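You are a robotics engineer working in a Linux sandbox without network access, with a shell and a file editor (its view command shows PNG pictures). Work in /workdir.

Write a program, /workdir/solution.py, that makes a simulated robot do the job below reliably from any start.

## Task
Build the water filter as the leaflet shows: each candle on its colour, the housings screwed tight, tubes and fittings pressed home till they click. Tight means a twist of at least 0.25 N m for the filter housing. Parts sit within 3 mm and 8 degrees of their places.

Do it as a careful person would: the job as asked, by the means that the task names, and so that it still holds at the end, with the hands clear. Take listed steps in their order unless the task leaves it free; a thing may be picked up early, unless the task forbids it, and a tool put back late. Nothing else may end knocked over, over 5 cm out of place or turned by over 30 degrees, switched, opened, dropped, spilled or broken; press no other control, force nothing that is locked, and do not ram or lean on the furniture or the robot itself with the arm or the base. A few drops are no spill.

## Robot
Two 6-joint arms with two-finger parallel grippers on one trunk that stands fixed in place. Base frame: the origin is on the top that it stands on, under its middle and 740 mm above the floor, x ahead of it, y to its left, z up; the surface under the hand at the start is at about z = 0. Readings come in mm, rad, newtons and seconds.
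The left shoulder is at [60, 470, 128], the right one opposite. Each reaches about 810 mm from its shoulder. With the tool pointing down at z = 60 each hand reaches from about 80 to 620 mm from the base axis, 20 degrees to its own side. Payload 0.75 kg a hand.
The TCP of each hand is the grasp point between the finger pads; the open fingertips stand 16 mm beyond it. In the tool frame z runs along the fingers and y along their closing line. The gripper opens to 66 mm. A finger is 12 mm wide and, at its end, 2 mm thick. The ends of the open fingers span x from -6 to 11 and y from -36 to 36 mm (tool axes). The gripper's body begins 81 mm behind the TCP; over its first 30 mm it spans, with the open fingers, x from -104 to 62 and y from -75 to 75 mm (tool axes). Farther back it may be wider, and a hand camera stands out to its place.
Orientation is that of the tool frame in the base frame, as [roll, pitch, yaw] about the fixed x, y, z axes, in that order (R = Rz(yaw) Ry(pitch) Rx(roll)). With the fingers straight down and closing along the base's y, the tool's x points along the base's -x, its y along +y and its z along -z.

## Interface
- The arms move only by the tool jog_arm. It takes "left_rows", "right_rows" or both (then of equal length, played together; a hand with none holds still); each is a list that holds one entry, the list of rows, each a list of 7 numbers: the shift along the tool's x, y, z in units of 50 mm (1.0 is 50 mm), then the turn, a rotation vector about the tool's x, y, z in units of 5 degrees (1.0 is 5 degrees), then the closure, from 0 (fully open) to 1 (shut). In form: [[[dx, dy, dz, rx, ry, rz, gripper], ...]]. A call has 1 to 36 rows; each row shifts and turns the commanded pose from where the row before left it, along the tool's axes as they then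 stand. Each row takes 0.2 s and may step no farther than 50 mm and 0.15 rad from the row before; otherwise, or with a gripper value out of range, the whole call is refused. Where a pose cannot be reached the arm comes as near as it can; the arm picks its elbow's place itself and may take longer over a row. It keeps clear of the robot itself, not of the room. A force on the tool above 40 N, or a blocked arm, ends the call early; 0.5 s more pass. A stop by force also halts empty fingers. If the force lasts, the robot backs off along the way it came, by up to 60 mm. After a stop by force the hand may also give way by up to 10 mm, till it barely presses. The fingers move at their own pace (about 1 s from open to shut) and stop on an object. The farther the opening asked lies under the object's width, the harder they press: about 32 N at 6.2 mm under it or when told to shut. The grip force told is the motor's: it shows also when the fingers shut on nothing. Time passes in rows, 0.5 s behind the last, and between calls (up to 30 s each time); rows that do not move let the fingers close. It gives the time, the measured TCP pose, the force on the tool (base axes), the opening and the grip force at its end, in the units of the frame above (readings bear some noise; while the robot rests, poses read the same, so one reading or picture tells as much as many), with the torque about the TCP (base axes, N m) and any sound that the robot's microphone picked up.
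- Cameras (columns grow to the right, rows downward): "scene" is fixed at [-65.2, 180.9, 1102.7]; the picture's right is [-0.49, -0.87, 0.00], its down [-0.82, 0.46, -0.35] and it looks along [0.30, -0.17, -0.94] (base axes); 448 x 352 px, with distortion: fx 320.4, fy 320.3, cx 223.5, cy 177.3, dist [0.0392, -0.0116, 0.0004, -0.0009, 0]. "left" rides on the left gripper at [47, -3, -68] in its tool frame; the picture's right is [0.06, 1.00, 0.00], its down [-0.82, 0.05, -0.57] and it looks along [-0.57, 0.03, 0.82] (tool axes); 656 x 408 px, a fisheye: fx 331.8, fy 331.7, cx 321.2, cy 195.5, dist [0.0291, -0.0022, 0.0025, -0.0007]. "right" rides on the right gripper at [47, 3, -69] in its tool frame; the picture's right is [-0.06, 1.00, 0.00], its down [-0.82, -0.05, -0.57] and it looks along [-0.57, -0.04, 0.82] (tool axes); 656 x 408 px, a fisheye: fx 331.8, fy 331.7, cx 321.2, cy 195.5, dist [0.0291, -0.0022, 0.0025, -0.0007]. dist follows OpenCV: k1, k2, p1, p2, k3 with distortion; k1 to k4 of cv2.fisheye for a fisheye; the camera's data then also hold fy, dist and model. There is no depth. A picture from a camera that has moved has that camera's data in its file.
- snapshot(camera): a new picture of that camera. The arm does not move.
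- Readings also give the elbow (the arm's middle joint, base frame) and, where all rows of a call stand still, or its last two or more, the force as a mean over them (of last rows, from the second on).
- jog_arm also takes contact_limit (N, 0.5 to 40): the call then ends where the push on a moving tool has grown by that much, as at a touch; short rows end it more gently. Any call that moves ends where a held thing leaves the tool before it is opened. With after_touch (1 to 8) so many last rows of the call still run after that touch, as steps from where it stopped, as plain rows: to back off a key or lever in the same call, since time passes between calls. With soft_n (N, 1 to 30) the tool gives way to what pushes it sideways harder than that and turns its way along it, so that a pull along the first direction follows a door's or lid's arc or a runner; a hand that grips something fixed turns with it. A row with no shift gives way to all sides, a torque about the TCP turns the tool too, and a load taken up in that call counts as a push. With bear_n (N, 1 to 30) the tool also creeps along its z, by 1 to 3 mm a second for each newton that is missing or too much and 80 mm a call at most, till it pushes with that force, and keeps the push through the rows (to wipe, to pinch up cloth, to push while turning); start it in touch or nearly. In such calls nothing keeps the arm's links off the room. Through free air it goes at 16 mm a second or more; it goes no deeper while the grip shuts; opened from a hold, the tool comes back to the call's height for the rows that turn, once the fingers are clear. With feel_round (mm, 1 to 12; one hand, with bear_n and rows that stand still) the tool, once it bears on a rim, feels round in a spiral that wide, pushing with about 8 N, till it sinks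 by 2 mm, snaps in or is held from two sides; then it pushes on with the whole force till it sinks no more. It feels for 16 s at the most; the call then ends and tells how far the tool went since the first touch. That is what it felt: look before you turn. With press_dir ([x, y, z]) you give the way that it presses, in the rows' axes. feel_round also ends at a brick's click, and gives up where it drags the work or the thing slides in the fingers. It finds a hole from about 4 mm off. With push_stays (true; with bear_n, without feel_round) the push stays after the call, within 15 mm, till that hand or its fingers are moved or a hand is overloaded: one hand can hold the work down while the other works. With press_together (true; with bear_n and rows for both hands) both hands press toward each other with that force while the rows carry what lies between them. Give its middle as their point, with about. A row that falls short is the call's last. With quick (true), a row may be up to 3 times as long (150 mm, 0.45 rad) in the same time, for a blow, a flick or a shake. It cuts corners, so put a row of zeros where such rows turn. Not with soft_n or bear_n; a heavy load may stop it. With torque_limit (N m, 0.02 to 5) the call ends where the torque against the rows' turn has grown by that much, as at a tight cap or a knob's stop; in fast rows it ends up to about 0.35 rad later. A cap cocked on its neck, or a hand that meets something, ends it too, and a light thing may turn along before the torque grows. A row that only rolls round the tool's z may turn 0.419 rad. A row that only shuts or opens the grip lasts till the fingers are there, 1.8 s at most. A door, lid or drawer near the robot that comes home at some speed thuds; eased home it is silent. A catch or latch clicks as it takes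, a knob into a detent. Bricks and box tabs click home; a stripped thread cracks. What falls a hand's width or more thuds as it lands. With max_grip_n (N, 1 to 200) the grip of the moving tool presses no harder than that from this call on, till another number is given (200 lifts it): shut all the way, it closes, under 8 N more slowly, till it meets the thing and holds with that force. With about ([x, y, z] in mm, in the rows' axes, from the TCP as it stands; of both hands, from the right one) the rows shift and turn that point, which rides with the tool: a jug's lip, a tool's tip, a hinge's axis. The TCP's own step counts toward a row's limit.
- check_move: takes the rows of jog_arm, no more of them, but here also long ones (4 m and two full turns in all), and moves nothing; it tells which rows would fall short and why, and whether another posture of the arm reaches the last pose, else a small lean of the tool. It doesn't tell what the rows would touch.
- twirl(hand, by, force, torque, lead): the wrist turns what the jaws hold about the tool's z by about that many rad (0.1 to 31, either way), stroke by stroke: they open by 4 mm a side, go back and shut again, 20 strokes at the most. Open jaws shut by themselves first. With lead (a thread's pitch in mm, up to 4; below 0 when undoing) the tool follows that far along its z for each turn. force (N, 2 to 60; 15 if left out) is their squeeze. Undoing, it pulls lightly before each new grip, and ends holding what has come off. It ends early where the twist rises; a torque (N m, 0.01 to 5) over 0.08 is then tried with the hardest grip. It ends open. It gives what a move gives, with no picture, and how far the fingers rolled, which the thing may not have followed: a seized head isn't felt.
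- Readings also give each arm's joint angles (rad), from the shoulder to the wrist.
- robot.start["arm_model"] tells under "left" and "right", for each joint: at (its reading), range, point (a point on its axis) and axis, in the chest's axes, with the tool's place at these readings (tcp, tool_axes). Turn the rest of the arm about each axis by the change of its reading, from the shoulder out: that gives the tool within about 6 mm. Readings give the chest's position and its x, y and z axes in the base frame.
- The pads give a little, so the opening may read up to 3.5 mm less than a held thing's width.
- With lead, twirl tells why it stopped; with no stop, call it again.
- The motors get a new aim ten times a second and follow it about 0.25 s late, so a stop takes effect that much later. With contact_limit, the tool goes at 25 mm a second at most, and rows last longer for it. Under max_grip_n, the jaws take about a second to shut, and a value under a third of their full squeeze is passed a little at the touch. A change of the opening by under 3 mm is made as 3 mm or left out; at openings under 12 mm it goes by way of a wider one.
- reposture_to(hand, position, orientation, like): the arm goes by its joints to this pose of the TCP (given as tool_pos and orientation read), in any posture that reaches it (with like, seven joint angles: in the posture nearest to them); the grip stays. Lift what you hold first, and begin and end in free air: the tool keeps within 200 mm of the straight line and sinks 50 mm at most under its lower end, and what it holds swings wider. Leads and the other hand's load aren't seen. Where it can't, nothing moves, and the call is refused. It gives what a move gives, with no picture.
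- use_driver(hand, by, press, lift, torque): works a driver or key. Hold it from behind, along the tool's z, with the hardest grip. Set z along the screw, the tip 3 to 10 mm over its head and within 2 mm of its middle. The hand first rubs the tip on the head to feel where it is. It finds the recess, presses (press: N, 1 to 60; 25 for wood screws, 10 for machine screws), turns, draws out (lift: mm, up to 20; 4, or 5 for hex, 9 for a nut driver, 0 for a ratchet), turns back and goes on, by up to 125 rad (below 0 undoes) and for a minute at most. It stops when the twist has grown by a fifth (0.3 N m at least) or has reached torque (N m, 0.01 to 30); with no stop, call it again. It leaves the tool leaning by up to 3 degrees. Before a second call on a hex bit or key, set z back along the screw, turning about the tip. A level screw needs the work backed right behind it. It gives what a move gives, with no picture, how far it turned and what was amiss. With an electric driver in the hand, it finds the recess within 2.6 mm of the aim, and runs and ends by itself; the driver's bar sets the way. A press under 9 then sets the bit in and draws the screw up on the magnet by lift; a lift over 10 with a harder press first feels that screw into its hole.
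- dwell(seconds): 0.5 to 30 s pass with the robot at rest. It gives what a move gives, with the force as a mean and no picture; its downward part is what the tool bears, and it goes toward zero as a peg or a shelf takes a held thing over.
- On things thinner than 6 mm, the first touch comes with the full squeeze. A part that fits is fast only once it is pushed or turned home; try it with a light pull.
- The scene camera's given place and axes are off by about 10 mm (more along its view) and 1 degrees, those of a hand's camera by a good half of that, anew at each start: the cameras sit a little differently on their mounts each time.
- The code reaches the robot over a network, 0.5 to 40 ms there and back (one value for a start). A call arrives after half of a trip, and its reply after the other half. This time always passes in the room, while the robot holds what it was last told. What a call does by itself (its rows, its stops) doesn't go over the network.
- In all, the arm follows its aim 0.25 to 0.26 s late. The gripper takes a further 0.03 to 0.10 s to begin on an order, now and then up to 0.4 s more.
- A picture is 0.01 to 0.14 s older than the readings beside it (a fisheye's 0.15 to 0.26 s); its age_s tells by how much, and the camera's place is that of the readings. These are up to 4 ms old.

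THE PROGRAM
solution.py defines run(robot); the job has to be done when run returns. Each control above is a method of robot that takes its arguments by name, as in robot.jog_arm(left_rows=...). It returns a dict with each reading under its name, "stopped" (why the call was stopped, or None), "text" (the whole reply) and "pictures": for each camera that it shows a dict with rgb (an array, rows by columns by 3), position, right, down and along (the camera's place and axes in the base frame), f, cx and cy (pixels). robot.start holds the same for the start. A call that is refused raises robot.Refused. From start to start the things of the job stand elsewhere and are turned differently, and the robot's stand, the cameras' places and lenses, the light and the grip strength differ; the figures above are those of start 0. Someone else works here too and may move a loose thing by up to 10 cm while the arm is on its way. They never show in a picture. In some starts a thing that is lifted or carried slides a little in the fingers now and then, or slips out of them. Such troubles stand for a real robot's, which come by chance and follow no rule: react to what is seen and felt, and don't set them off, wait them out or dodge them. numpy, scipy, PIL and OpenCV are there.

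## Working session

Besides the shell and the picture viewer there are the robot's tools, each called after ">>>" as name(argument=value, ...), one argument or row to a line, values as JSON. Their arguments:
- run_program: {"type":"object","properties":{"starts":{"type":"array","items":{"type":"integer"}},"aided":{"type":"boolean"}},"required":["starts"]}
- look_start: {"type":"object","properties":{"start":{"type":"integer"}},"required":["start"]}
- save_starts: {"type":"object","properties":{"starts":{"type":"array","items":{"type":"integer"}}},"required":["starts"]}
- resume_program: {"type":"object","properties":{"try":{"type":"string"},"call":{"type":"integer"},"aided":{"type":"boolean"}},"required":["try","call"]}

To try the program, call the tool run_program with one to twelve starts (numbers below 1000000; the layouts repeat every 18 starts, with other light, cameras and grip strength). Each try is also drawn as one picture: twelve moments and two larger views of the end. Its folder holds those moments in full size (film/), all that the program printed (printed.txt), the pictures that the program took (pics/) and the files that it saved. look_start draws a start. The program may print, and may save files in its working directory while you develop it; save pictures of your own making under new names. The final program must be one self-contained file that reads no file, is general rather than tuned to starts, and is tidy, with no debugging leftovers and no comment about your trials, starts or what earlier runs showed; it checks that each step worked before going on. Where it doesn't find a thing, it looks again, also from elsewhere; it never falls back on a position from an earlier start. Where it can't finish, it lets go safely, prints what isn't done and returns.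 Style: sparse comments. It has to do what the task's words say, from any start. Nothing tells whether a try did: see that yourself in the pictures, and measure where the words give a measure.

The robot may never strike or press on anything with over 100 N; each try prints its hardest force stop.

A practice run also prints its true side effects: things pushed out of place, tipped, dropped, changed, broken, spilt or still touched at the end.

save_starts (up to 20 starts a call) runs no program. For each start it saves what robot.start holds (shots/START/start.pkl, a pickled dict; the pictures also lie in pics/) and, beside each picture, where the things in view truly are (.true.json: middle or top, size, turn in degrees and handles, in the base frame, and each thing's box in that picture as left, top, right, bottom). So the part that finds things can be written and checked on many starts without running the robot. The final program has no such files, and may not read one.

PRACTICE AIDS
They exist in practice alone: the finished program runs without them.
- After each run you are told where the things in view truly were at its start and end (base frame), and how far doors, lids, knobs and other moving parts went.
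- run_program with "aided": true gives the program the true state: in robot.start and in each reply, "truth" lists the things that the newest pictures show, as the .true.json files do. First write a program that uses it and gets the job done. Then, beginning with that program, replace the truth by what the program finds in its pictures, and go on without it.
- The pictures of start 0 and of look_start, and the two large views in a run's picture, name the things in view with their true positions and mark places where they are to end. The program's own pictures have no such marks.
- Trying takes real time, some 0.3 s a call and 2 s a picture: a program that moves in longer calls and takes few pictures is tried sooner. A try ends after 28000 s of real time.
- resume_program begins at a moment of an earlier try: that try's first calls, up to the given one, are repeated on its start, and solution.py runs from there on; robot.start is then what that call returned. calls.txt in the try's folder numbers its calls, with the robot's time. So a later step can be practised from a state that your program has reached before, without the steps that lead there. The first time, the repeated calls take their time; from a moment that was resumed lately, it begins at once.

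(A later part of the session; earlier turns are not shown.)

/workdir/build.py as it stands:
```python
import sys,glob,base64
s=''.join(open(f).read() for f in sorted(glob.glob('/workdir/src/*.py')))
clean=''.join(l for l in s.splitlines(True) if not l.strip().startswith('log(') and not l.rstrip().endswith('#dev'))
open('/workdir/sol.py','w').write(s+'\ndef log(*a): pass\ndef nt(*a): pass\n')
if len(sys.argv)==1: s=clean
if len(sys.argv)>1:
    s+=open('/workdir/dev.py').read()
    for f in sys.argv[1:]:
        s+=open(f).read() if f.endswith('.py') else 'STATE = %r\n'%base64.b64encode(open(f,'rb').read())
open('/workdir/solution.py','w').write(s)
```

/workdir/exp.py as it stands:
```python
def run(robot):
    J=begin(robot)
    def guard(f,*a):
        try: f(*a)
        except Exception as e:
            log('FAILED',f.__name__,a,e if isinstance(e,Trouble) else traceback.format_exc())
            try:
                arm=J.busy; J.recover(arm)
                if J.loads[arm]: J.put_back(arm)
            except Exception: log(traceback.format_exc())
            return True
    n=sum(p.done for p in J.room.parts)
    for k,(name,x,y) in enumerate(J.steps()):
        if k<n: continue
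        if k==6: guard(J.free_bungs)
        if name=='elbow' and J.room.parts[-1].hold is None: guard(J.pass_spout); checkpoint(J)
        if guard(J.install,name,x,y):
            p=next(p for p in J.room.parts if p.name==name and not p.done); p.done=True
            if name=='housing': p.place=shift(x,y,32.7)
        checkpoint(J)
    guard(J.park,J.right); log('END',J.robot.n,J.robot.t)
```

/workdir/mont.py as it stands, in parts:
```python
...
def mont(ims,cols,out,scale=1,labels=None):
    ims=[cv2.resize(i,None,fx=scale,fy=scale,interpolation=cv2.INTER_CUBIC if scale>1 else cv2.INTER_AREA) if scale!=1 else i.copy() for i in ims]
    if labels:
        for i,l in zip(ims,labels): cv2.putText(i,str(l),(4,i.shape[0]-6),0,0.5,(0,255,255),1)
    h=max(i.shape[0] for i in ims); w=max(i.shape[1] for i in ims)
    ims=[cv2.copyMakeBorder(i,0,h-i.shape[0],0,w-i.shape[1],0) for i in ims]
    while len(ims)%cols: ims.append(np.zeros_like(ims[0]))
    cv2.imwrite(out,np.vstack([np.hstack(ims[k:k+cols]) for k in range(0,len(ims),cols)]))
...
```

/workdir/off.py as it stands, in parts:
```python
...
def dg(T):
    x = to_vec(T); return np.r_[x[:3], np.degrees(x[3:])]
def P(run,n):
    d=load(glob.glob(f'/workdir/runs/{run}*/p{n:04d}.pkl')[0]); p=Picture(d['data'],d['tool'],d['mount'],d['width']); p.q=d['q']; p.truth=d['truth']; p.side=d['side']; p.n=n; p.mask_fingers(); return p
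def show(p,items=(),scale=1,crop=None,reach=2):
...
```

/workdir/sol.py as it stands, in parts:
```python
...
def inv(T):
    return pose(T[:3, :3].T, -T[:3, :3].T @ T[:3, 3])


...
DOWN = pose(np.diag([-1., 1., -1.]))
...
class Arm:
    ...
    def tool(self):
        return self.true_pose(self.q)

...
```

```bash
cd /workdir && for s in 21 28; do echo "######## $s"; awk '/===== tube/{f=1} f' runs/025_start$s/log.txt | grep -v "not seen" | cut -c1-230 | head -120; done
```

```text
######## 21
===== tube right 840 1188.7
 plan ('right', 90, 90, 20, -10, (3.75, 0), 1.7, 1.6)
 track 846 [ -0.86 -11.06   0.04   0.01   0.01   1.31] 61 82
 track 849 [ 0.27 -0.76 -0.22 -0.02 -0.01 -0.04] 56 84
 at [ 0.42 -1.61 -0.61  0.25 -0.54  0.1 ]
 width 8.0 33.5
 hand 860 [-1.1  -0.07  0.02 -0.08 -0.73  0.15] 17 46
 head [ 0.15 -0.64  0.95  0.06  0.02 -0.24] 124 205
 over 862 [-0.39  0.04 20.6   0.28  0.08  0.1 ]
 in [ 7.04  1.76 17.5   0.78 -1.34 -0.25] [ 2.7 -6.9 14.2]
   #864 t=1232 jog_arm  ['the right tool went since the first touch: [0.7, 0.4, -4.5]']
 felt [ 7.92  2.89 13.14  1.72 -1.53 -0.95] [ 4.5  0.6 12.8]
 hand 866 [-0.22  0.12 -0.33 -0.01 -0.11 -0.01] 3 45
 seen [ 7.92  2.89 13.14  1.72 -1.53 -0.95] TRUE [207.0, -253.0] z[47.0, 102.0] tilt 14 yaw -92.0
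 hand 870 [-0.37  0.16 -0.06 -0.02 -0.12  0.04] 3 46
 head [ 0.06 -0.42  0.95  0.06 -0.03 -0.11] 125 205
 over 878 [ 0.43 -0.16 23.31  0.03 -0.59  0.03]
 in [ 2.65  1.67 13.12  0.5  -0.38 -0.32] [-1.9 -0.2  9.5]
 hand 881 [-0.16  0.06 -0.03 -0.01  0.03  0.09] 5 45
 seen [ 2.65  1.67 13.12  0.5  -0.38 -0.32] TRUE [202.0, -253.0] z[47.0, 103.0] tilt 17 yaw -90.0
 press 10 [-4.   -5.11 -5.14 -1.25  0.52  0.54] [ 0.3 -1.6  3.3]  TRUE [194.0, -259.0] z[29.0, 88.0] tilt 23 yaw -89.0
 head [-0.19 -0.49  1.26  0.09 -0.14 -0.03] 252 397
 AFTER tube 889 [ 2.68 -2.91 -1.49  3.13 -4.44  1.46] 11 72 TRUE [203.0, -272.0] z[30.0, 40.0] tilt 90 yaw -82.0 
 TROUBLE 889 the tube is not in its place TRUE [203.0, -272.0] z[30.0, 40.0] tilt 90 yaw -82.0
 plan ('right', 90, 90, 0, -10, (3.75, 0), 1.8, 0.1)
 track 915 [ -4.12 -14.49  -0.05   0.01  -0.03  -4.2 ] 15 65
 TROUBLE 915 the tube is not where it was TRUE [203.0, -272.0] z[30.0, 40.0] tilt 90 yaw -82.0
 TROUBLE 1005 no tube is found TRUE [211.0, 109.0] z[5.0, 60.0] tilt 0 yaw -88.0
FAILED install ('tube', -66.9, -45) the tube could not be fitted
STATE 1008
===== tube right 1008 1422.3
 plan ('right', 90, 90, 20, -10, (3.75, 0), 1.8, 1.7)
 track 1014 [-0.01 -3.8   0.16  0.01  0.04 -0.54] 60 84
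 track 1017 [-0.38 -0.45 -0.2  -0.    0.04  0.27] 51 84
 at [-0.05 -1.07 -0.31  0.05 -0.31 -0.3 ]
 width 8.0 32.8
 hand 1024 [-0.48 -0.16 -0.13 -0.1  -0.24 -0.06] 20 48
 head [-0.97 -0.86  1.05 -0.03  0.   -0.2 ] 110 174
 over 1032 [-0.55 -0.03 20.82  0.01 -0.04 -0.2 ]
 in [ 1.38  1.16 12.04  0.2  -0.37 -0.13] [-0.1  0.4  4.1]
 hand 1035 [ 0.21 -0.08  0.28 -0.14 -0.21  0.32] 26 48
 seen [ 1.31  1.27 11.63  0.46 -0.13 -0.35] TRUE [209.0, -163.0] z[41.0, 96.0] tilt 2 yaw -91.0
 press 10 [-0.08  0.28  1.14 -0.05 -0.41  0.64] [2.8 3.2 7.1]  TRUE [208.0, -163.0] z[31.0, 86.0] tilt 1 yaw -91.0
   #1038 t=1452 jog_arm  ['heard: snap']
 press 15 [ 0.22  1.04  0.29  0.22 -0.29  0.75] [2.3 3.5 8.3] snap TRUE [208.0, -163.0] z[30.0, 85.0] tilt 0 yaw -91.0
 head [-0.49 -0.49  0.39 -0.06 -0.04  0.06] 176 249
 AFTER tube 1044 [ 0.43  1.74 -1.01 -0.77 -0.68  0.78] 53 78 TRUE [208.0, -163.0] z[30.0, 85.0] tilt 0 yaw -91.0 snap
STATE 1045
===== gauge left 1045 1459.7
 plan ('left', -60, -60, 20, 0, (3.75, 0), 0.4, 1.7)
 track 1052 [ 1.48  0.23 -1.08  0.44  0.29 -0.  ] 108 114
 track 1055 [-0.19  0.46  0.64  0.32  0.27 -0.  ] 103 113
 at [-0.23 -0.03 -0.52 -0.1  -0.2   0.03]
 width 38.2 32.9
 hand 1062 [ 0.06  0.05 -0.74  0.34  0.55 -0.35] 87 87
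 head [-1.12  0.2   0.4  -0.01  0.15  0.27] 237 323
 over 1070 [-1.04 -0.34 22.61 -0.31  0.86 -0.16]
 in [-0.21 -0.02 16.19 -0.43 -0.15 -0.26] [ 1.8 -3.2  2.9]
   #1072 t=1502 jog_arm stopped in row 5 (left hand): it sank and bears again, or is held from two sides ['the left tool went since the first touch: [0.8, -1.0, -1.2]', 'heard: snap']
 felt [ 1.26 -2.16 -0.49 -1.3  -0.04 -1.73] [-1.3  4.5 -0.5]
 hand 1074 [-0.27 -0.07 -0.13 -0.1   4.18  0.12] 88 88
 seen [ 0.02  0.12 -0.24  2.43  1.86 -1.79] TRUE [211.0, -87.0] z[29.0, 73.0] tilt 2 yaw -94.0
 press 10 [-0.34  1.42 -0.09  2.88  1.85 -1.72] [0.2 0.9 4. ] snap TRUE [210.0, -87.0] z[30.0, 72.0] tilt 0 yaw -94.0
 head [-0.41 -0.33 -0.1   0.03  0.01  0.2 ] 306 432
 AFTER gauge 1081 [-0.35  0.43 -0.54  1.15  0.75  0.01] 113 113 TRUE [210.0, -87.0] z[30.0, 72.0] tilt 0 yaw -94.0 snap
STATE 1082
===== pass spout 1082
 plan ('left', -90, -90, 20, 0, (3.75, 0), 0.7, 6.0)
 track 1085 [-0.95 -3.8   0.06 -0.03  0.91  0.57] 55 81
 track 1088 [ 0.15 -1.16 -0.07  0.03  0.24  0.32] 36 68
 at [-0.49  0.68 -2.17  0.14 -0.12  0.39]
 width 5.6 32.9
 hand 1099 [ 0.17  0.37  0.33 -0.5  -0.75  0.19] 17 48
 head [-0.04  0.83  0.42 -0.   -0.    0.21] 37 71
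 over 1104 [-0.41  0.23 21.99 -0.09 -0.32 -0.08]
 in [ 0.01 -1.61 16.12 -0.36 -0.08  0.11] [  6.  -14.7   4.2]
   #1106 t=1538 jog_arm stopped in row 5 (left hand): the held thing left the tool ['the left tool went since the first touch: [0.2, 0.7, -13.0]']
 felt [ 1.28 -4.07  3.47 -1.52 -0.23  0.15] [-3.8 10.1 -4.1]
FAILED pass_spout () the spout is not in the fingers
STATE 1111
===== elbow left 1111 1541.6
 TROUBLE 1168 no elbow is found TRUE [304.0, 96.0] z[3.0, 47.0] tilt 6 yaw -91.0
 TROUBLE 1211 no elbow is found TRUE [304.0, 96.0] z[3.0, 47.0] tilt 6 yaw -91.0
 plan ('left', -90, -90, 30, 0, (3.75, 0), 1.5, 276.2)
 track 1248 [ 0.75  0.46 -0.01  0.03  0.   -2.12] 44 120
 track 1251 [-0.86  1.83  0.73 -0.06  0.03  0.78] 42 120
 at [ 0.47  0.49  1.61  0.14  0.94 -0.31]
 width 14.6 33.2
 hand 1262 [-1.54  1.09  0.62  0.17  0.36  0.84] 2 67
 head [-0.29 -3.73 -1.56  0.02 -0.05  0.01] 63 121
 over 1270 [-1.53 -0.78 20.86  0.1  -0.03 -0.11]
 in [-0.64 -1.41 15.08 -0.38  0.07  0.22] [ 0.8 -3.5  7.7]
   #1272 t=1762 jog_arm stopped in row 5 (left hand): it sank and bears again, or is held from two sides ['the left tool went since the first touch: [-0.9, 6.8, -17.0]']
 felt [-0.25  3.5  -1.96 -3.43 -1.9   1.53] [-0.5  2.1  2.2]
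 hand 1274 [-2.82  0.62 -1.01  0.09  1.04  0.41] 17 60
 seen [-0.25  3.5  -1.96 -3.43 -1.9   1.53] TRUE [278.0, -53.0] z[30.0, 73.0] tilt 4 yaw -95.0
 press 10 [-0.21  3.55 -1.86 -3.54 -1.9   1.43] [ 1.9 -6.8  3.9]  TRUE [278.0, -53.0] z[30.0, 73.0] tilt 4 yaw -95.0
 press 15 [-0.28  3.59 -1.86 -3.44 -2.    1.31] [ 0.2 -0.6 14.2]  TRUE [278.0, -53.0] z[30.0, 73.0] tilt 4 yaw -95.0
 press 20 [-0.2   3.62 -1.76 -3.39 -2.    1.41] [-2.5  5.7 16.3]  TRUE [278.0, -53.0] z[30.0, 73.0] tilt 4 yaw -95.0
 press 24 [-0.23  3.73 -1.77 -3.37 -1.8   1.59] [ 1. -5. 20.]  TRUE [278.0, -53.0] z[30.0, 73.0] tilt 4 yaw -95.0
 press 28 [-0.27  3.81 -1.88 -3.42 -1.7   1.65] [ 5.  -7.4 32.5]  TRUE [278.0, -53.0] z[30.0, 73.0] tilt 4 yaw -95.0
 press 31 [-0.25  3.61 -1.87 -3.43 -1.75  1.73] [-2.4  4.2 30.7]  TRUE [278.0, -53.0] z[30.0, 73.0] tilt 4 yaw -95.0
 press 33 [-0.35  3.66 -1.78 -3.52 -1.55  1.86] [-1.4  1.  29.6]  TRUE [278.0, -53.0] z[30.0, 73.0] tilt 4 yaw -95.0
 head [-0.42  0.92  0.26 -0.04 -0.07  0.11] 142 239
 AFTER elbow 1287 [ 1.16  2.95  0.97  3.01 -1.66  0.46] 41 120 TRUE [278.0, -54.0] z[31.0, 72.0] tilt 0 yaw -91.0 
 TROUBLE 1287 the elbow is not in its place TRUE [278.0, -54.0] z[31.0, 72.0] tilt 0 yaw -91.0
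FAILED install ('elbow', 0, 147.9) the elbow could not be fitted
STATE 1292
===== spout right 1292 1787.7
 TROUBLE 1380 no spout is found 
 TROUBLE 1454 no spout is found 
 TROUBLE 1528 no spout is found 
FAILED install ('spout', 0, -147.9) the spout could not be fitted
STATE 1532
===== knob right 1532 2142.2
 plan ('right', 60, 135, -25, 0, (3.75, 0), 0.8, 2.8)
 track 1538 [ 3.35 -1.47 -0.    0.    0.   -0.  ] 56 70
 track 1541 [-0.49 -0.5  -0.44 -0.    0.   -0.  ] 40 70
 at [ 0.29  0.55 -0.01 -0.31 -0.21  0.03]
 width 26.0 33.5
######## 28
===== tube right 736 962.6
 plan ('right', 90, 90, 20, -10, (3.75, 0), 7.2, 2.1)
 track 742 [-0.47  0.52  0.08 -0.04 -0.02  1.75] 62 84
 track 745 [-0.1  -0.47 -0.37  0.03 -0.06 -0.07] 48 84
 at [-0.22  0.71  0.64  0.09 -0.76 -0.06]
 width 8.1 30.4
 hand 752 [ 0.25 -0.36  0.07  0.01 -0.43 -0.36] 18 49
 head [-0.17 -0.92  0.59  0.07  0.07  0.12] 122 190
 over 756 [-0.3  -0.01 21.97 -0.38 -0.02  0.61]
 in [ 0.38  1.88 14.36  0.51  0.03 -0.06] [-0.9 -0.8 10.1]
   #758 t=994 jog_arm stopped in row 5 (right hand): it sank and bears again, or is held from two sides ['the right tool went since the first touch: [0.3, -1.5, -17.3]', 'heard: snap']
 felt [ 0.95  0.61 -2.88  1.   -0.41 -0.54] [-0.1 -2.1  0.5]
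 hand 760 [-2.11 -0.23 -1.06 -0.16 -0.64 -0.08] 31 46
 seen [ 0.79  2.69 -1.11  1.6  -0.3  -0.29] TRUE [241.0, -223.0] z[30.0, 85.0] tilt 0 yaw -86.0
 press 10 [ 0.95  2.3  -1.15  1.57 -0.28 -0.13] [3.7 5.6 3.6] snap TRUE [241.0, -223.0] z[30.0, 85.0] tilt 0 yaw -86.0
 head [-0.35 -1.15  1.29 -0.02 -0.   -0.08] 240 397
 AFTER tube 767 [ 0.62  1.28 -1.19  0.19 -0.34 -0.03] 42 65 TRUE [241.0, -223.0] z[30.0, 85.0] tilt 0 yaw -86.0 snap
STATE 768
===== tube left 768 1003.5
 plan ('left', -90, -90, 20, 10, (3.75, 0), 0.8, 9.9)
 track 775 [ 1.39  1.25  0.46 -0.02  0.1   0.3 ] 62 84
 track 778 [-0.21  2.22  0.16  0.01  0.05  0.03] 48 84
 at [-1.18  0.13 -0.09 -0.31  0.35  0.26]
 width 8.1 30.0
 hand 785 [-1.37  0.   -0.05  0.05 -1.27 -0.16] 31 47
 head [-0.55  1.39 -0.3   0.15 -0.02  0.18] 101 175
 over 793 [ 1.2  -0.9  25.33 -0.46  0.31  0.06]
 in [ 0.36 -3.67 15.21 -1.1   0.05  0.16] [ 0.8 -5.1  4.8]
   #795 t=1043 jog_arm stopped in row 5 (left hand): it sank and bears again, or is held from two sides ['the left tool went since the first touch: [-0.9, 1.5, -18.0]', 'heard: snap']
 felt [ 1.01 -2.32 -2.44 -1.64 -1.01  0.43] [-2.6  9.5 -2.8]
 hand 797 [-0.94  0.32 -0.46  0.16 -0.68 -0.09] 29 47
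 seen [ 0.99 -3.41 -1.62 -2.2  -0.79  0.36] TRUE [235.0, -133.0] z[30.0, 85.0] tilt 0 yaw -86.0
 press 10 [ 0.85 -3.2  -1.72 -2.2  -0.73  0.35] [ 2.5 -4.7  3.4] snap TRUE [235.0, -133.0] z[30.0, 85.0] tilt 0 yaw -86.0
 head [-0.79  2.   -0.4   0.3   0.06  0.12] 262 358
 AFTER tube 804 [-0.11 -2.79 -3.1  -0.48  0.66 -0.09] 57 84 TRUE [235.0, -132.0] z[30.0, 85.0] tilt 0 yaw -86.0 snap
STATE 805
===== gauge left 805 1054.2
 plan ('left', -60, -60, 20, 0, (3.75, 0), 0.4, 0.9)
 track 811 [ 1.58  1.5  -0.17  0.31  0.28  0.  ] 110 114
 track 814 [-0.19  0.72  0.51  0.28  0.22  0.  ] 110 113
 at [-0.5  -0.01  0.16  0.13 -0.77  0.27]
 width 38.3 30.0
 hand 822 [ 1.04  0.03 -0.37  0.04  0.66 -0.04] 84 86
 head [-0.99  1.92 -0.57  0.04  0.11  0.43] 230 321
 over 830 [ 0.98  0.79 22.71 -0.44  0.25 -0.12]
 in [ 1.26 -1.21 15.87 -0.62 -0.43 -0.45] [0.  2.5 5.9]
   #832 t=1088 jog_arm stopped in row 5 (left hand): it sank and bears again, or is held from two sides ['the left tool went since the first touch: [-0.3, -0.2, -15.0]']
 felt [ 0.94 -1.3   0.99 -0.87 -0.57 -0.5 ] [0.7 1.6 1.8]
 hand 834 [-0.12 -0.02 -0.05 -0.07  2.35  0.08] 86 86
 seen [ 0.29 -0.05  1.13  1.23  0.5  -0.55] TRUE [229.0, -57.0] z[31.0, 73.0] tilt 0 yaw -87.0
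 press 10 [ 0.11  0.05  1.04  1.22  0.61 -0.53] [ 1.1 -4.1  7. ]  TRUE [229.0, -57.0] z[31.0, 73.0] tilt 0 yaw -87.0
 press 15 [-0.05 -0.12  1.04  1.11  0.67 -0.52] [ 1.  -3.8 13.4]  TRUE [229.0, -57.0] z[31.0, 73.0] tilt 0 yaw -87.0
 press 20 [ 0.05 -0.12  0.94  1.11  0.67 -0.52] [-0.7  3.7 15.9]  TRUE [229.0, -57.0] z[31.0, 73.0] tilt 0 yaw -87.0
   #838 t=1094 jog_arm  ['heard: snap']
 press 24 [-0.03  0.45 -0.25  1.32  0.68 -0.25] [ 0.1 -1.2 18.5] snap TRUE [229.0, -57.0] z[30.0, 72.0] tilt 0 yaw -87.0
 head [-1.16  2.11 -0.36  0.08  0.08  0.33] 289 390
 AFTER gauge 844 [ 0.04 -0.49 -0.96  0.99  0.79  0.  ] 113 113 TRUE [229.0, -57.0] z[30.0, 72.0] tilt 0 yaw -87.0 snap
STATE 845
===== pass spout 845
 plan ('left', -90, -90, 20, 0, (3.75, 0), 3.3, 4.1)
 track 848 [ 1.29 -7.33 -0.07 -0.    0.25  2.89] 53 87
 track 851 [ 1.69  0.9   0.14  0.02 -0.05  0.31] 26 75
 at [-0.84  0.45  0.69 -0.02  0.05 -0.16]
 width 4.6 30.1
 hand 861 [-0.04  0.04 -0.58  0.13  1.69  0.14] 9 47
 head [-1.07  0.98 -0.01  0.04  0.01  0.14] 69 92
 over 869 [ 1.79  0.72 21.14 -0.06 -0.76 -0.16]
 in [-1.44 -3.49 16.17 -0.84  0.18 -0.1 ] [ 2.5 -7.8  6.5]
   #871 t=1131 jog_arm stopped in row 4 (left hand): the held thing left the tool ['the left tool went since the first touch: [-0.7, 1.4, -5.4]']
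 felt [-1.54 -3.11 10.57 -0.84  0.18 -0.1 ] [ 0.2 -1.5  0.3]
FAILED pass_spout () the spout is not in the fingers
STATE 876
===== elbow left 876 1134.5
 plan ('left', -90, -90, 20, 0, (3.75, 0), 0.5, 273.6)
 track 882 [ 1.83  2.88  0.46 -0.03  0.06  0.47] 57 120
 track 885 [-0.61  1.26 -0.36  0.05  0.02 -1.25] 39 120
 TROUBLE 885 the elbow is not where it was TRUE [433.0, 149.0] z[4.0, 47.0] tilt 4 yaw -74.0
 plan ('left', -90, -90, 20, 0, (3.75, 0), 0.5, 273.6)
 track 893 [ 1.71  2.78  0.44 -0.04  0.06 -0.51] 56 120
 track 896 [-0.25  0.71 -0.76  0.05  0.   -0.24] 46 120
 at [-0.79  0.27 -0.42  0.04 -0.   -0.24]
 width 14.8 30.0
 tight way -2.9084606762200975
 hand 903 [-0.28  0.08 -1.42 -0.01  0.1  -0.03] 22 74
 head [ 1.27 -1.95  0.09 -0.09  0.01  0.81] 101 133
 over 911 [ 0.55  0.95 21.39  0.15  0.13 -0.34]
 in [ 1.82 -1.26 16.45 -0.73 -0.56 -0.09] [-0.8  3.3  4.6]
   #913 t=1190 jog_arm stopped in row 5 (left hand): it sank and bears again, or is held from two sides ['the left tool went since the first touch: [-1.0, 5.4, -18.2]']
 felt [ 0.37  3.39 -1.64 -1.48  0.95  0.15] [ 0.2 -0.3  2.6]
 hand 915 [-2.13 -0.27 -1.56 -0.03  1.48 -0.29] 21 68
 seen [0.1  2.88 0.59 0.01 1.03 0.42] TRUE [294.0, -18.0] z[31.0, 73.0] tilt 2 yaw -84.0
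 press 10 [0.22 3.35 0.49 0.24 0.89 0.37] [-1.7  2.6  4.1]  TRUE [294.0, -18.0] z[31.0, 73.0] tilt 2 yaw -84.0
 press 15 [-0.67  3.92  0.31  0.41  1.05  0.25] [ 2.3 -4.3 12.6]  TRUE [294.0, -17.0] z[31.0, 73.0] tilt 1 yaw -84.0
 press 20 [-0.6   3.83  0.2   0.41  0.95  0.23] [ 0.2 -0.7 18.9]  TRUE [294.0, -17.0] z[31.0, 72.0] tilt 1 yaw -84.0
 press 24 [-0.51  3.69  0.1   0.35  0.94  0.18] [ 3.6 -4.7 21.4]  TRUE [294.0, -17.0] z[31.0, 72.0] tilt 1 yaw -84.0
   #920 t=1197 jog_arm  ['heard: snap']
 press 28 [-0.34  3.66 -1.2   0.42  0.68  0.16] [-4.9  7.9 24.3] snap TRUE [294.0, -17.0] z[30.0, 71.0] tilt 0 yaw -84.0
 head [ 0.16  2.06  0.61 -0.01  0.12  0.22] 162 254
 AFTER elbow 926 [-0.91  3.8  -0.    3.89 -0.1   1.59] 43 120 TRUE [294.0, -17.0] z[30.0, 71.0] tilt 0 yaw -84.0 snap
 TROUBLE 926 the elbow is not in its place TRUE [294.0, -17.0] z[30.0, 71.0] tilt 0 yaw -84.0
 TROUBLE 985 no elbow is found TRUE [294.0, -17.0] z[30.0, 71.0] tilt 0 yaw -84.0
FAILED install ('elbow', 0, 147.9) the elbow could not be fitted
STATE 988
===== spout right 988 1287.5
 tight way -1.4169635037157349
 TROUBLE 1076 no spout is found 
 TROUBLE 1149 no spout is found 
 TROUBLE 1222 no spout is found 
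FAILED install ('spout', 0, -147.9) the spout could not be fitted
STATE 1225
===== knob right 1225 1659.5
 plan ('right', 60, 165, -15, 0, (3.75, 0), 2.3, 3.3)
 track 1231 [ 2.74 -0.92 -0.08 -0.01 -0.02 -0.  ] 52 65
 track 1234 [-0.25 -0.29 -0.59  0.06 -0.09 -0.  ] 26 62
 at [ 0.29 -0.56 -0.59  0.2  -0.14  0.17]
 width 26.4 30.1
 hand 1241 [-1.48  0.12  0.33  0.03 -2.47  0.02] 22 40
 head [-0.53  0.77  0.93 -0.    0.05  0.32] 58 117
 over 1245 [-0.46 -0.09 12.32 -0.09 -0.05 -0.34]
 in [-0.56  0.16  1.44  0.08  0.39  0.48] [ 1.8 -0.8  5.3]
```

```bash
cd /workdir && python3 build.py exp.py && cat > t12.py <<'E'
from off import *
import sys
def tr(p,name):
    return [t for t in p.truth if name in t['name']]
p=P('025_start28',882)
for t in p.truth: print(t)
E
python3 t12.py | cut -c1-260; cat mont.py; cat shape.py
```

```text
{'name': 'sealing ring', 'centre': [311.0, -262.0, 32.0], 'size': [56.0, 56.0, 4.0], 'yaw': -71.0, 'tilt': 0, 'foot_top_z': [30.0, 34.0]}
{'name': 'sediment candle', 'centre': [298.0, -82.0, 82.0], 'size': [37.0, 37.0, 75.0], 'yaw': -114.0, 'tilt': 0, 'foot_top_z': [44.0, 119.0]}
{'name': 'candle bung', 'centre': [298.0, -81.0, 120.0], 'size': [24.0, 24.0, 17.0], 'yaw': -177.0, 'tilt': 1, 'foot_top_z': [111.0, 128.0]}
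{'name': 'sealing ring', 'centre': [305.0, -172.0, 32.0], 'size': [56.0, 56.0, 4.0], 'yaw': -53.0, 'tilt': 0, 'foot_top_z': [30.0, 34.0]}
{'name': 'carbon candle', 'centre': [304.0, -173.0, 82.0], 'size': [37.0, 37.0, 75.0], 'yaw': -77.0, 'tilt': 0, 'foot_top_z': [44.0, 119.0]}
{'name': 'candle bung', 'centre': [304.0, -173.0, 120.0], 'size': [24.0, 24.0, 17.0], 'yaw': -111.0, 'tilt': 0, 'foot_top_z': [111.0, 128.0]}
{'name': 'sealing ring', 'centre': [298.0, -82.0, 32.0], 'size': [56.0, 56.0, 4.0], 'yaw': -55.0, 'tilt': 0, 'foot_top_z': [30.0, 34.0]}
{'name': 'mineral candle', 'centre': [311.0, -262.0, 82.0], 'size': [37.0, 37.0, 75.0], 'yaw': -80.0, 'tilt': 0, 'foot_top_z': [44.0, 119.0]}
{'name': 'candle bung', 'centre': [311.0, -262.0, 120.0], 'size': [24.0, 24.0, 17.0], 'yaw': -115.0, 'tilt': 1, 'foot_top_z': [111.0, 129.0]}
{'name': 'filter housing', 'centre': [298.0, -82.0, 84.0], 'size': [57.0, 57.0, 100.0], 'yaw': -81.0, 'tilt': 0, 'foot_top_z': [34.0, 134.0]}
{'name': 'filter housing', 'centre': [305.0, -172.0, 84.0], 'size': [57.0, 57.0, 100.0], 'yaw': -113.0, 'tilt': 0, 'foot_top_z': [34.0, 134.0]}
{'name': 'filter housing', 'centre': [311.0, -262.0, 84.0], 'size': [57.0, 57.0, 100.0], 'yaw': -50.0, 'tilt': 0, 'foot_top_z': [34.0, 134.0]}
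{'name': 'link tube', 'centre': [241.0, -222.0, 57.0], 'size': [62.0, 10.0, 54.0], 'yaw': -86.0, 'tilt': 0, 'foot_top_z': [30.0, 85.0]}
{'name': 'link tube', 'centre': [235.0, -132.0, 57.0], 'size': [62.0, 10.0, 54.0], 'yaw': -86.0, 'tilt': 0, 'foot_top_z': [30.0, 85.0]}
{'name': 'inlet elbow', 'centre': [433.0, 149.0, 25.0], 'size': [30.0, 16.0, 41.0], 'yaw': -74.0, 'tilt': 4, 'foot_top_z': [4.0, 47.0]}
{'name': 'filter spout', 'centre': [267.0, 84.0, 14.0], 'size': [78.0, 17.0, 166.0], 'yaw': -171.0, 'tilt': 84, 'foot_top_z': [-18.0, 47.0]}
import sys,cv2,pickle,numpy as np
def mont(ims,cols,out,scale=1,labels=None):
    ims=[cv2.resize(i,None,fx=scale,fy=scale,interpolation=cv2.INTER_CUBIC if scale>1 else cv2.INTER_AREA) if scale!=1 else i.copy() for i in ims]
    if labels:
        for i,l in zip(ims,labels): cv2.putText(i,str(l),(4,i.shape[0]-6),0,0.5,(0,255,255),1)
    h=max(i.shape[0] for i in ims); w=max(i.shape[1] for i in ims)
    ims=[cv2.copyMakeBorder(i,0,h-i.shape[0],0,w-i.shape[1],0) for i in ims]
    while len(ims)%cols: ims.append(np.zeros_like(ims[0]))
    cv2.imwrite(out,np.vstack([np.hstack(ims[k:k+cols]) for k in range(0,len(ims),cols)]))
def bgr(f): return np.ascontiguousarray(pickle.load(open(f,'rb'))['pic']['rgb'][...,::-1])
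if __name__=='__main__':
    cols=int(sys.argv[1]); sc=float(sys.argv[2]); fs=sys.argv[3:]
    mont([bgr(f) if f.endswith('pkl') else cv2.imread(f) for f in fs],cols,'v/a.png',sc,[f.split('/')[-1][:-4] for f in fs])
from off import *
from scipy.spatial import cKDTree
def shape_fit(make,p0,obs,psig=2.,csig=10,own=.7,rsig=.4,out='v/a.png',h=None,size=30,first=(20,12,6,3),cols=4,centre=(0,0,0),px=300):
    """make(**params)->model ; obs: [(picture,T0)]"""
    names=list(p0); x0=np.array([p0[k] for k in names],float); x=x0.copy()
    M=lambda x: make(**dict(zip(names,x)))
    sg=spread(own,.3); nx=len(x)
    Ts=[fit([(p,p.camera,M(x))],T,spread((8,8,1),.3),first).T for p,T in obs]; com=np.zeros(6)
    for reach in (6,4,3,2,2):
        data=[]
        for (p,_),T in zip(obs,Ts):
            Tc=inv(p.camera)@T; data.append([p.trace(Tc,e,reach)[1:3] for e in M(x)(inv(Tc)[:3,3])])
        def res(v):
            m=M(v[:len(x)]); o=[(v[:len(x)]-x0)/psig*.3,v[-6:]/spread(csig,rsig)*.3]
            for k,((p,T0),d) in enumerate(zip(obs,data)):
                y=v[len(x)+6*k:][:6]; o+=[(y-v[-6:])/sg*.1]*20; Tc=inv(p.camera)@T0@from_vec(y); eye=inv(inv(p.camera)@Ts[k])[:3,3]
                for e,(uv,n) in zip(m(eye),d):
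                    if not len(uv): continue
                    if not len(e.points): o.append(np.zeros(len(uv))); continue
                    q=p.project(apply(Tc,e.points)); t=unit(p.project(apply(Tc,e.points+.1*e.tangents))-q); i=cKDTree(q).query(uv)[1]
                    o.append(((uv-q[i])*(t[i][:,::-1]*[-1,1])).sum(1))
            return np.concatenate(o)
        v=np.r_[x,np.ravel([to_vec(inv(T0)@T) for (p,T0),T in zip(obs,Ts)]),com]
        r=least_squares(res,v,loss='cauchy',f_scale=.4,max_nfev=12,x_scale=np.r_[np.ones(len(x)),np.tile([1,1,1,.01,.01,.01],len(obs)+1)]); v=r.x; com=v[-6:]; x=v[:len(x)]
        Ts=[T0@from_vec(v[len(x)+6*k:][:6]) for k,(p,T0) in enumerate(obs)]
    print({k:round(float(a),2) for k,a in zip(names,x)},'mad %.2f'%np.median(np.abs(r.fun)))
    ims=[]
    for (p,T0),T in zip(obs,Ts):
        f=fit([(p,p.camera,M(x))],T,spread(.01,.01),(2,)); print(p.n,dg(inv(T0)@T),f.hits,f.tried)
        c=apply(T,centre); hh=int(size*330/np.linalg.norm(c-p.camera[:3,3])); ims.append(show(p,[(T,M(x))],px/2/hh,(c,hh)))
    return ims
def arc(c,r,a0,a1,n):
    a=np.radians(np.linspace(a0,a1,n)); return np.array(c,float)+r*np.c_[0*a,np.cos(a),np.sin(a)]
def tri(obs):
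    A=np.zeros((3,3)); b=np.zeros(3)
    for p,uv in obs:
        o=p.camera[:3,3]; d=p.data; xy=(np.array(uv,float)-[d['cx'],d['cy']])/[d['f'],d['fy']]; a=bent=np.linalg.norm(xy)
        for _ in range(6): a=bent/np.polyval([*d['dist'][::-1],1],a*a)
        r=p.camera[:3,:3]@np.r_[np.sin(a)*xy/bent,np.cos(a)]; M=np.eye(3)-np.outer(r,r); A+=M; b+=M@o
    return np.linalg.solve(A,b)
```

```bash
cd /workdir && python3 off.py 025_start28 3 879 882 885 903 915 926
```

```text
(no output)
```

View /workdir/v/a.png

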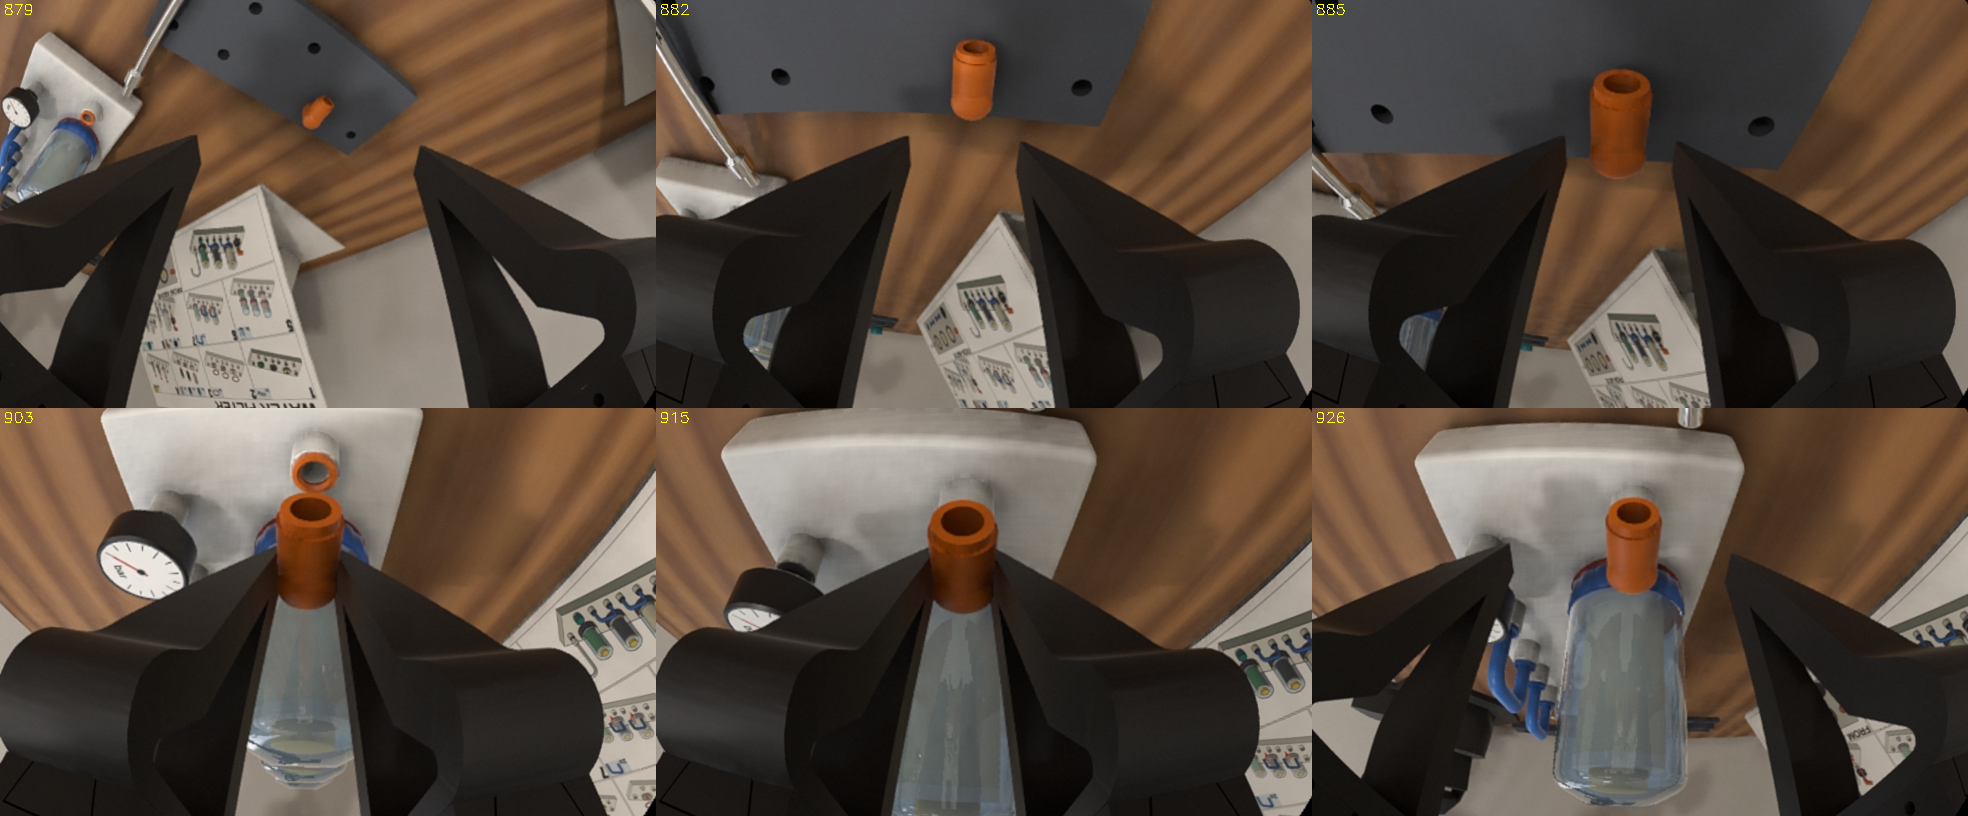

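```bash
cd /workdir && cat > t12.py <<'E'
from off import *
ims=[]
for run,ns in (('025_start28',(848,851,861)),('025_start21',(1085,1088,1099))):
    for n in ns:
        p=P(run,n); ims.append(show(p)); print(n,[t for t in p.truth if 'spout' in t['name']], dg(p.tool@inv(DOWN)))
mont(ims,3,'v/a.png')
E
python3 t12.py | cut -c1-260; for s in 23 24 26 27; do grep -A6 "pass spout" runs/025_start$s/log.txt | cut -c1-200; done
```

```text
848 [] [507.32 157.19 188.85 -17.94 -19.32 -77.04]
851 [] [515.61 138.14 154.98 -15.34 -19.36 -74.53]
861 [] [314.27 -41.97 193.92 -12.04 -17.27 -67.57]
1085 [] [357.58 109.98 190.39 -19.18 -17.87 -88.42]
1088 [] [360.71  85.16 154.62 -19.33 -17.3  -88.91]
1099 [] [286.45 -68.82 195.89 -12.4  -17.24 -72.23]
===== pass spout 806
 plan ('left', -90, -90, 14, 0, (3.75, 0), 3.0, 3.7)
 track 809 [  4.42 -19.14  -0.1    0.03  -1.03   2.27] 60 110
 track 812 [ 2.07 -0.86 -0.04  0.04 -0.45  2.41] 20 82
FAILED pass_spout () the spout is not where it was
STATE 815
===== elbow left 815 1089.4
===== pass spout 777
 plan ('left', -90, -90, 14, 0, (3.75, 0), 0.4, 4.0)
 track 780 [ 3.63  0.66 -0.05  0.01 -0.2   3.95] 48 78
 track 783 [-0.85 -2.92 -0.11  0.15 -0.04 -2.79] 45 82
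 at [-0.13  1.1  -0.07  0.01 -0.6   0.07]
 width 8.0 33.3
 hand 791 [ 0.34 -1.04  0.23  1.4   0.37 -0.81] 23 57
===== pass spout 881
 plan ('left', -90, -90, 20, 0, (3.75, 0), 0.1, 6.0)
 track 884 [  5.24 -13.35   0.02   0.     0.2    5.05] 41 88
 track 887 [ 1.65  0.26 -0.   -0.01 -0.03  0.69] 15 69
FAILED pass_spout () the spout is not where it was
STATE 890
===== elbow left 890 1132.3
===== pass spout 1174
 plan ('left', -90, -90, 14, 0, (3.75, 0), 1.6, 6.3)
 track 1177 [  8.09 -30.25  -0.02   0.07   0.07   5.79] 40 110
 track 1180 [ 3.23  0.63 -0.02 -0.02  0.02  1.64] 22 77
FAILED pass_spout () the spout is not where it was
STATE 1183
===== elbow left 1183 1536.7
```

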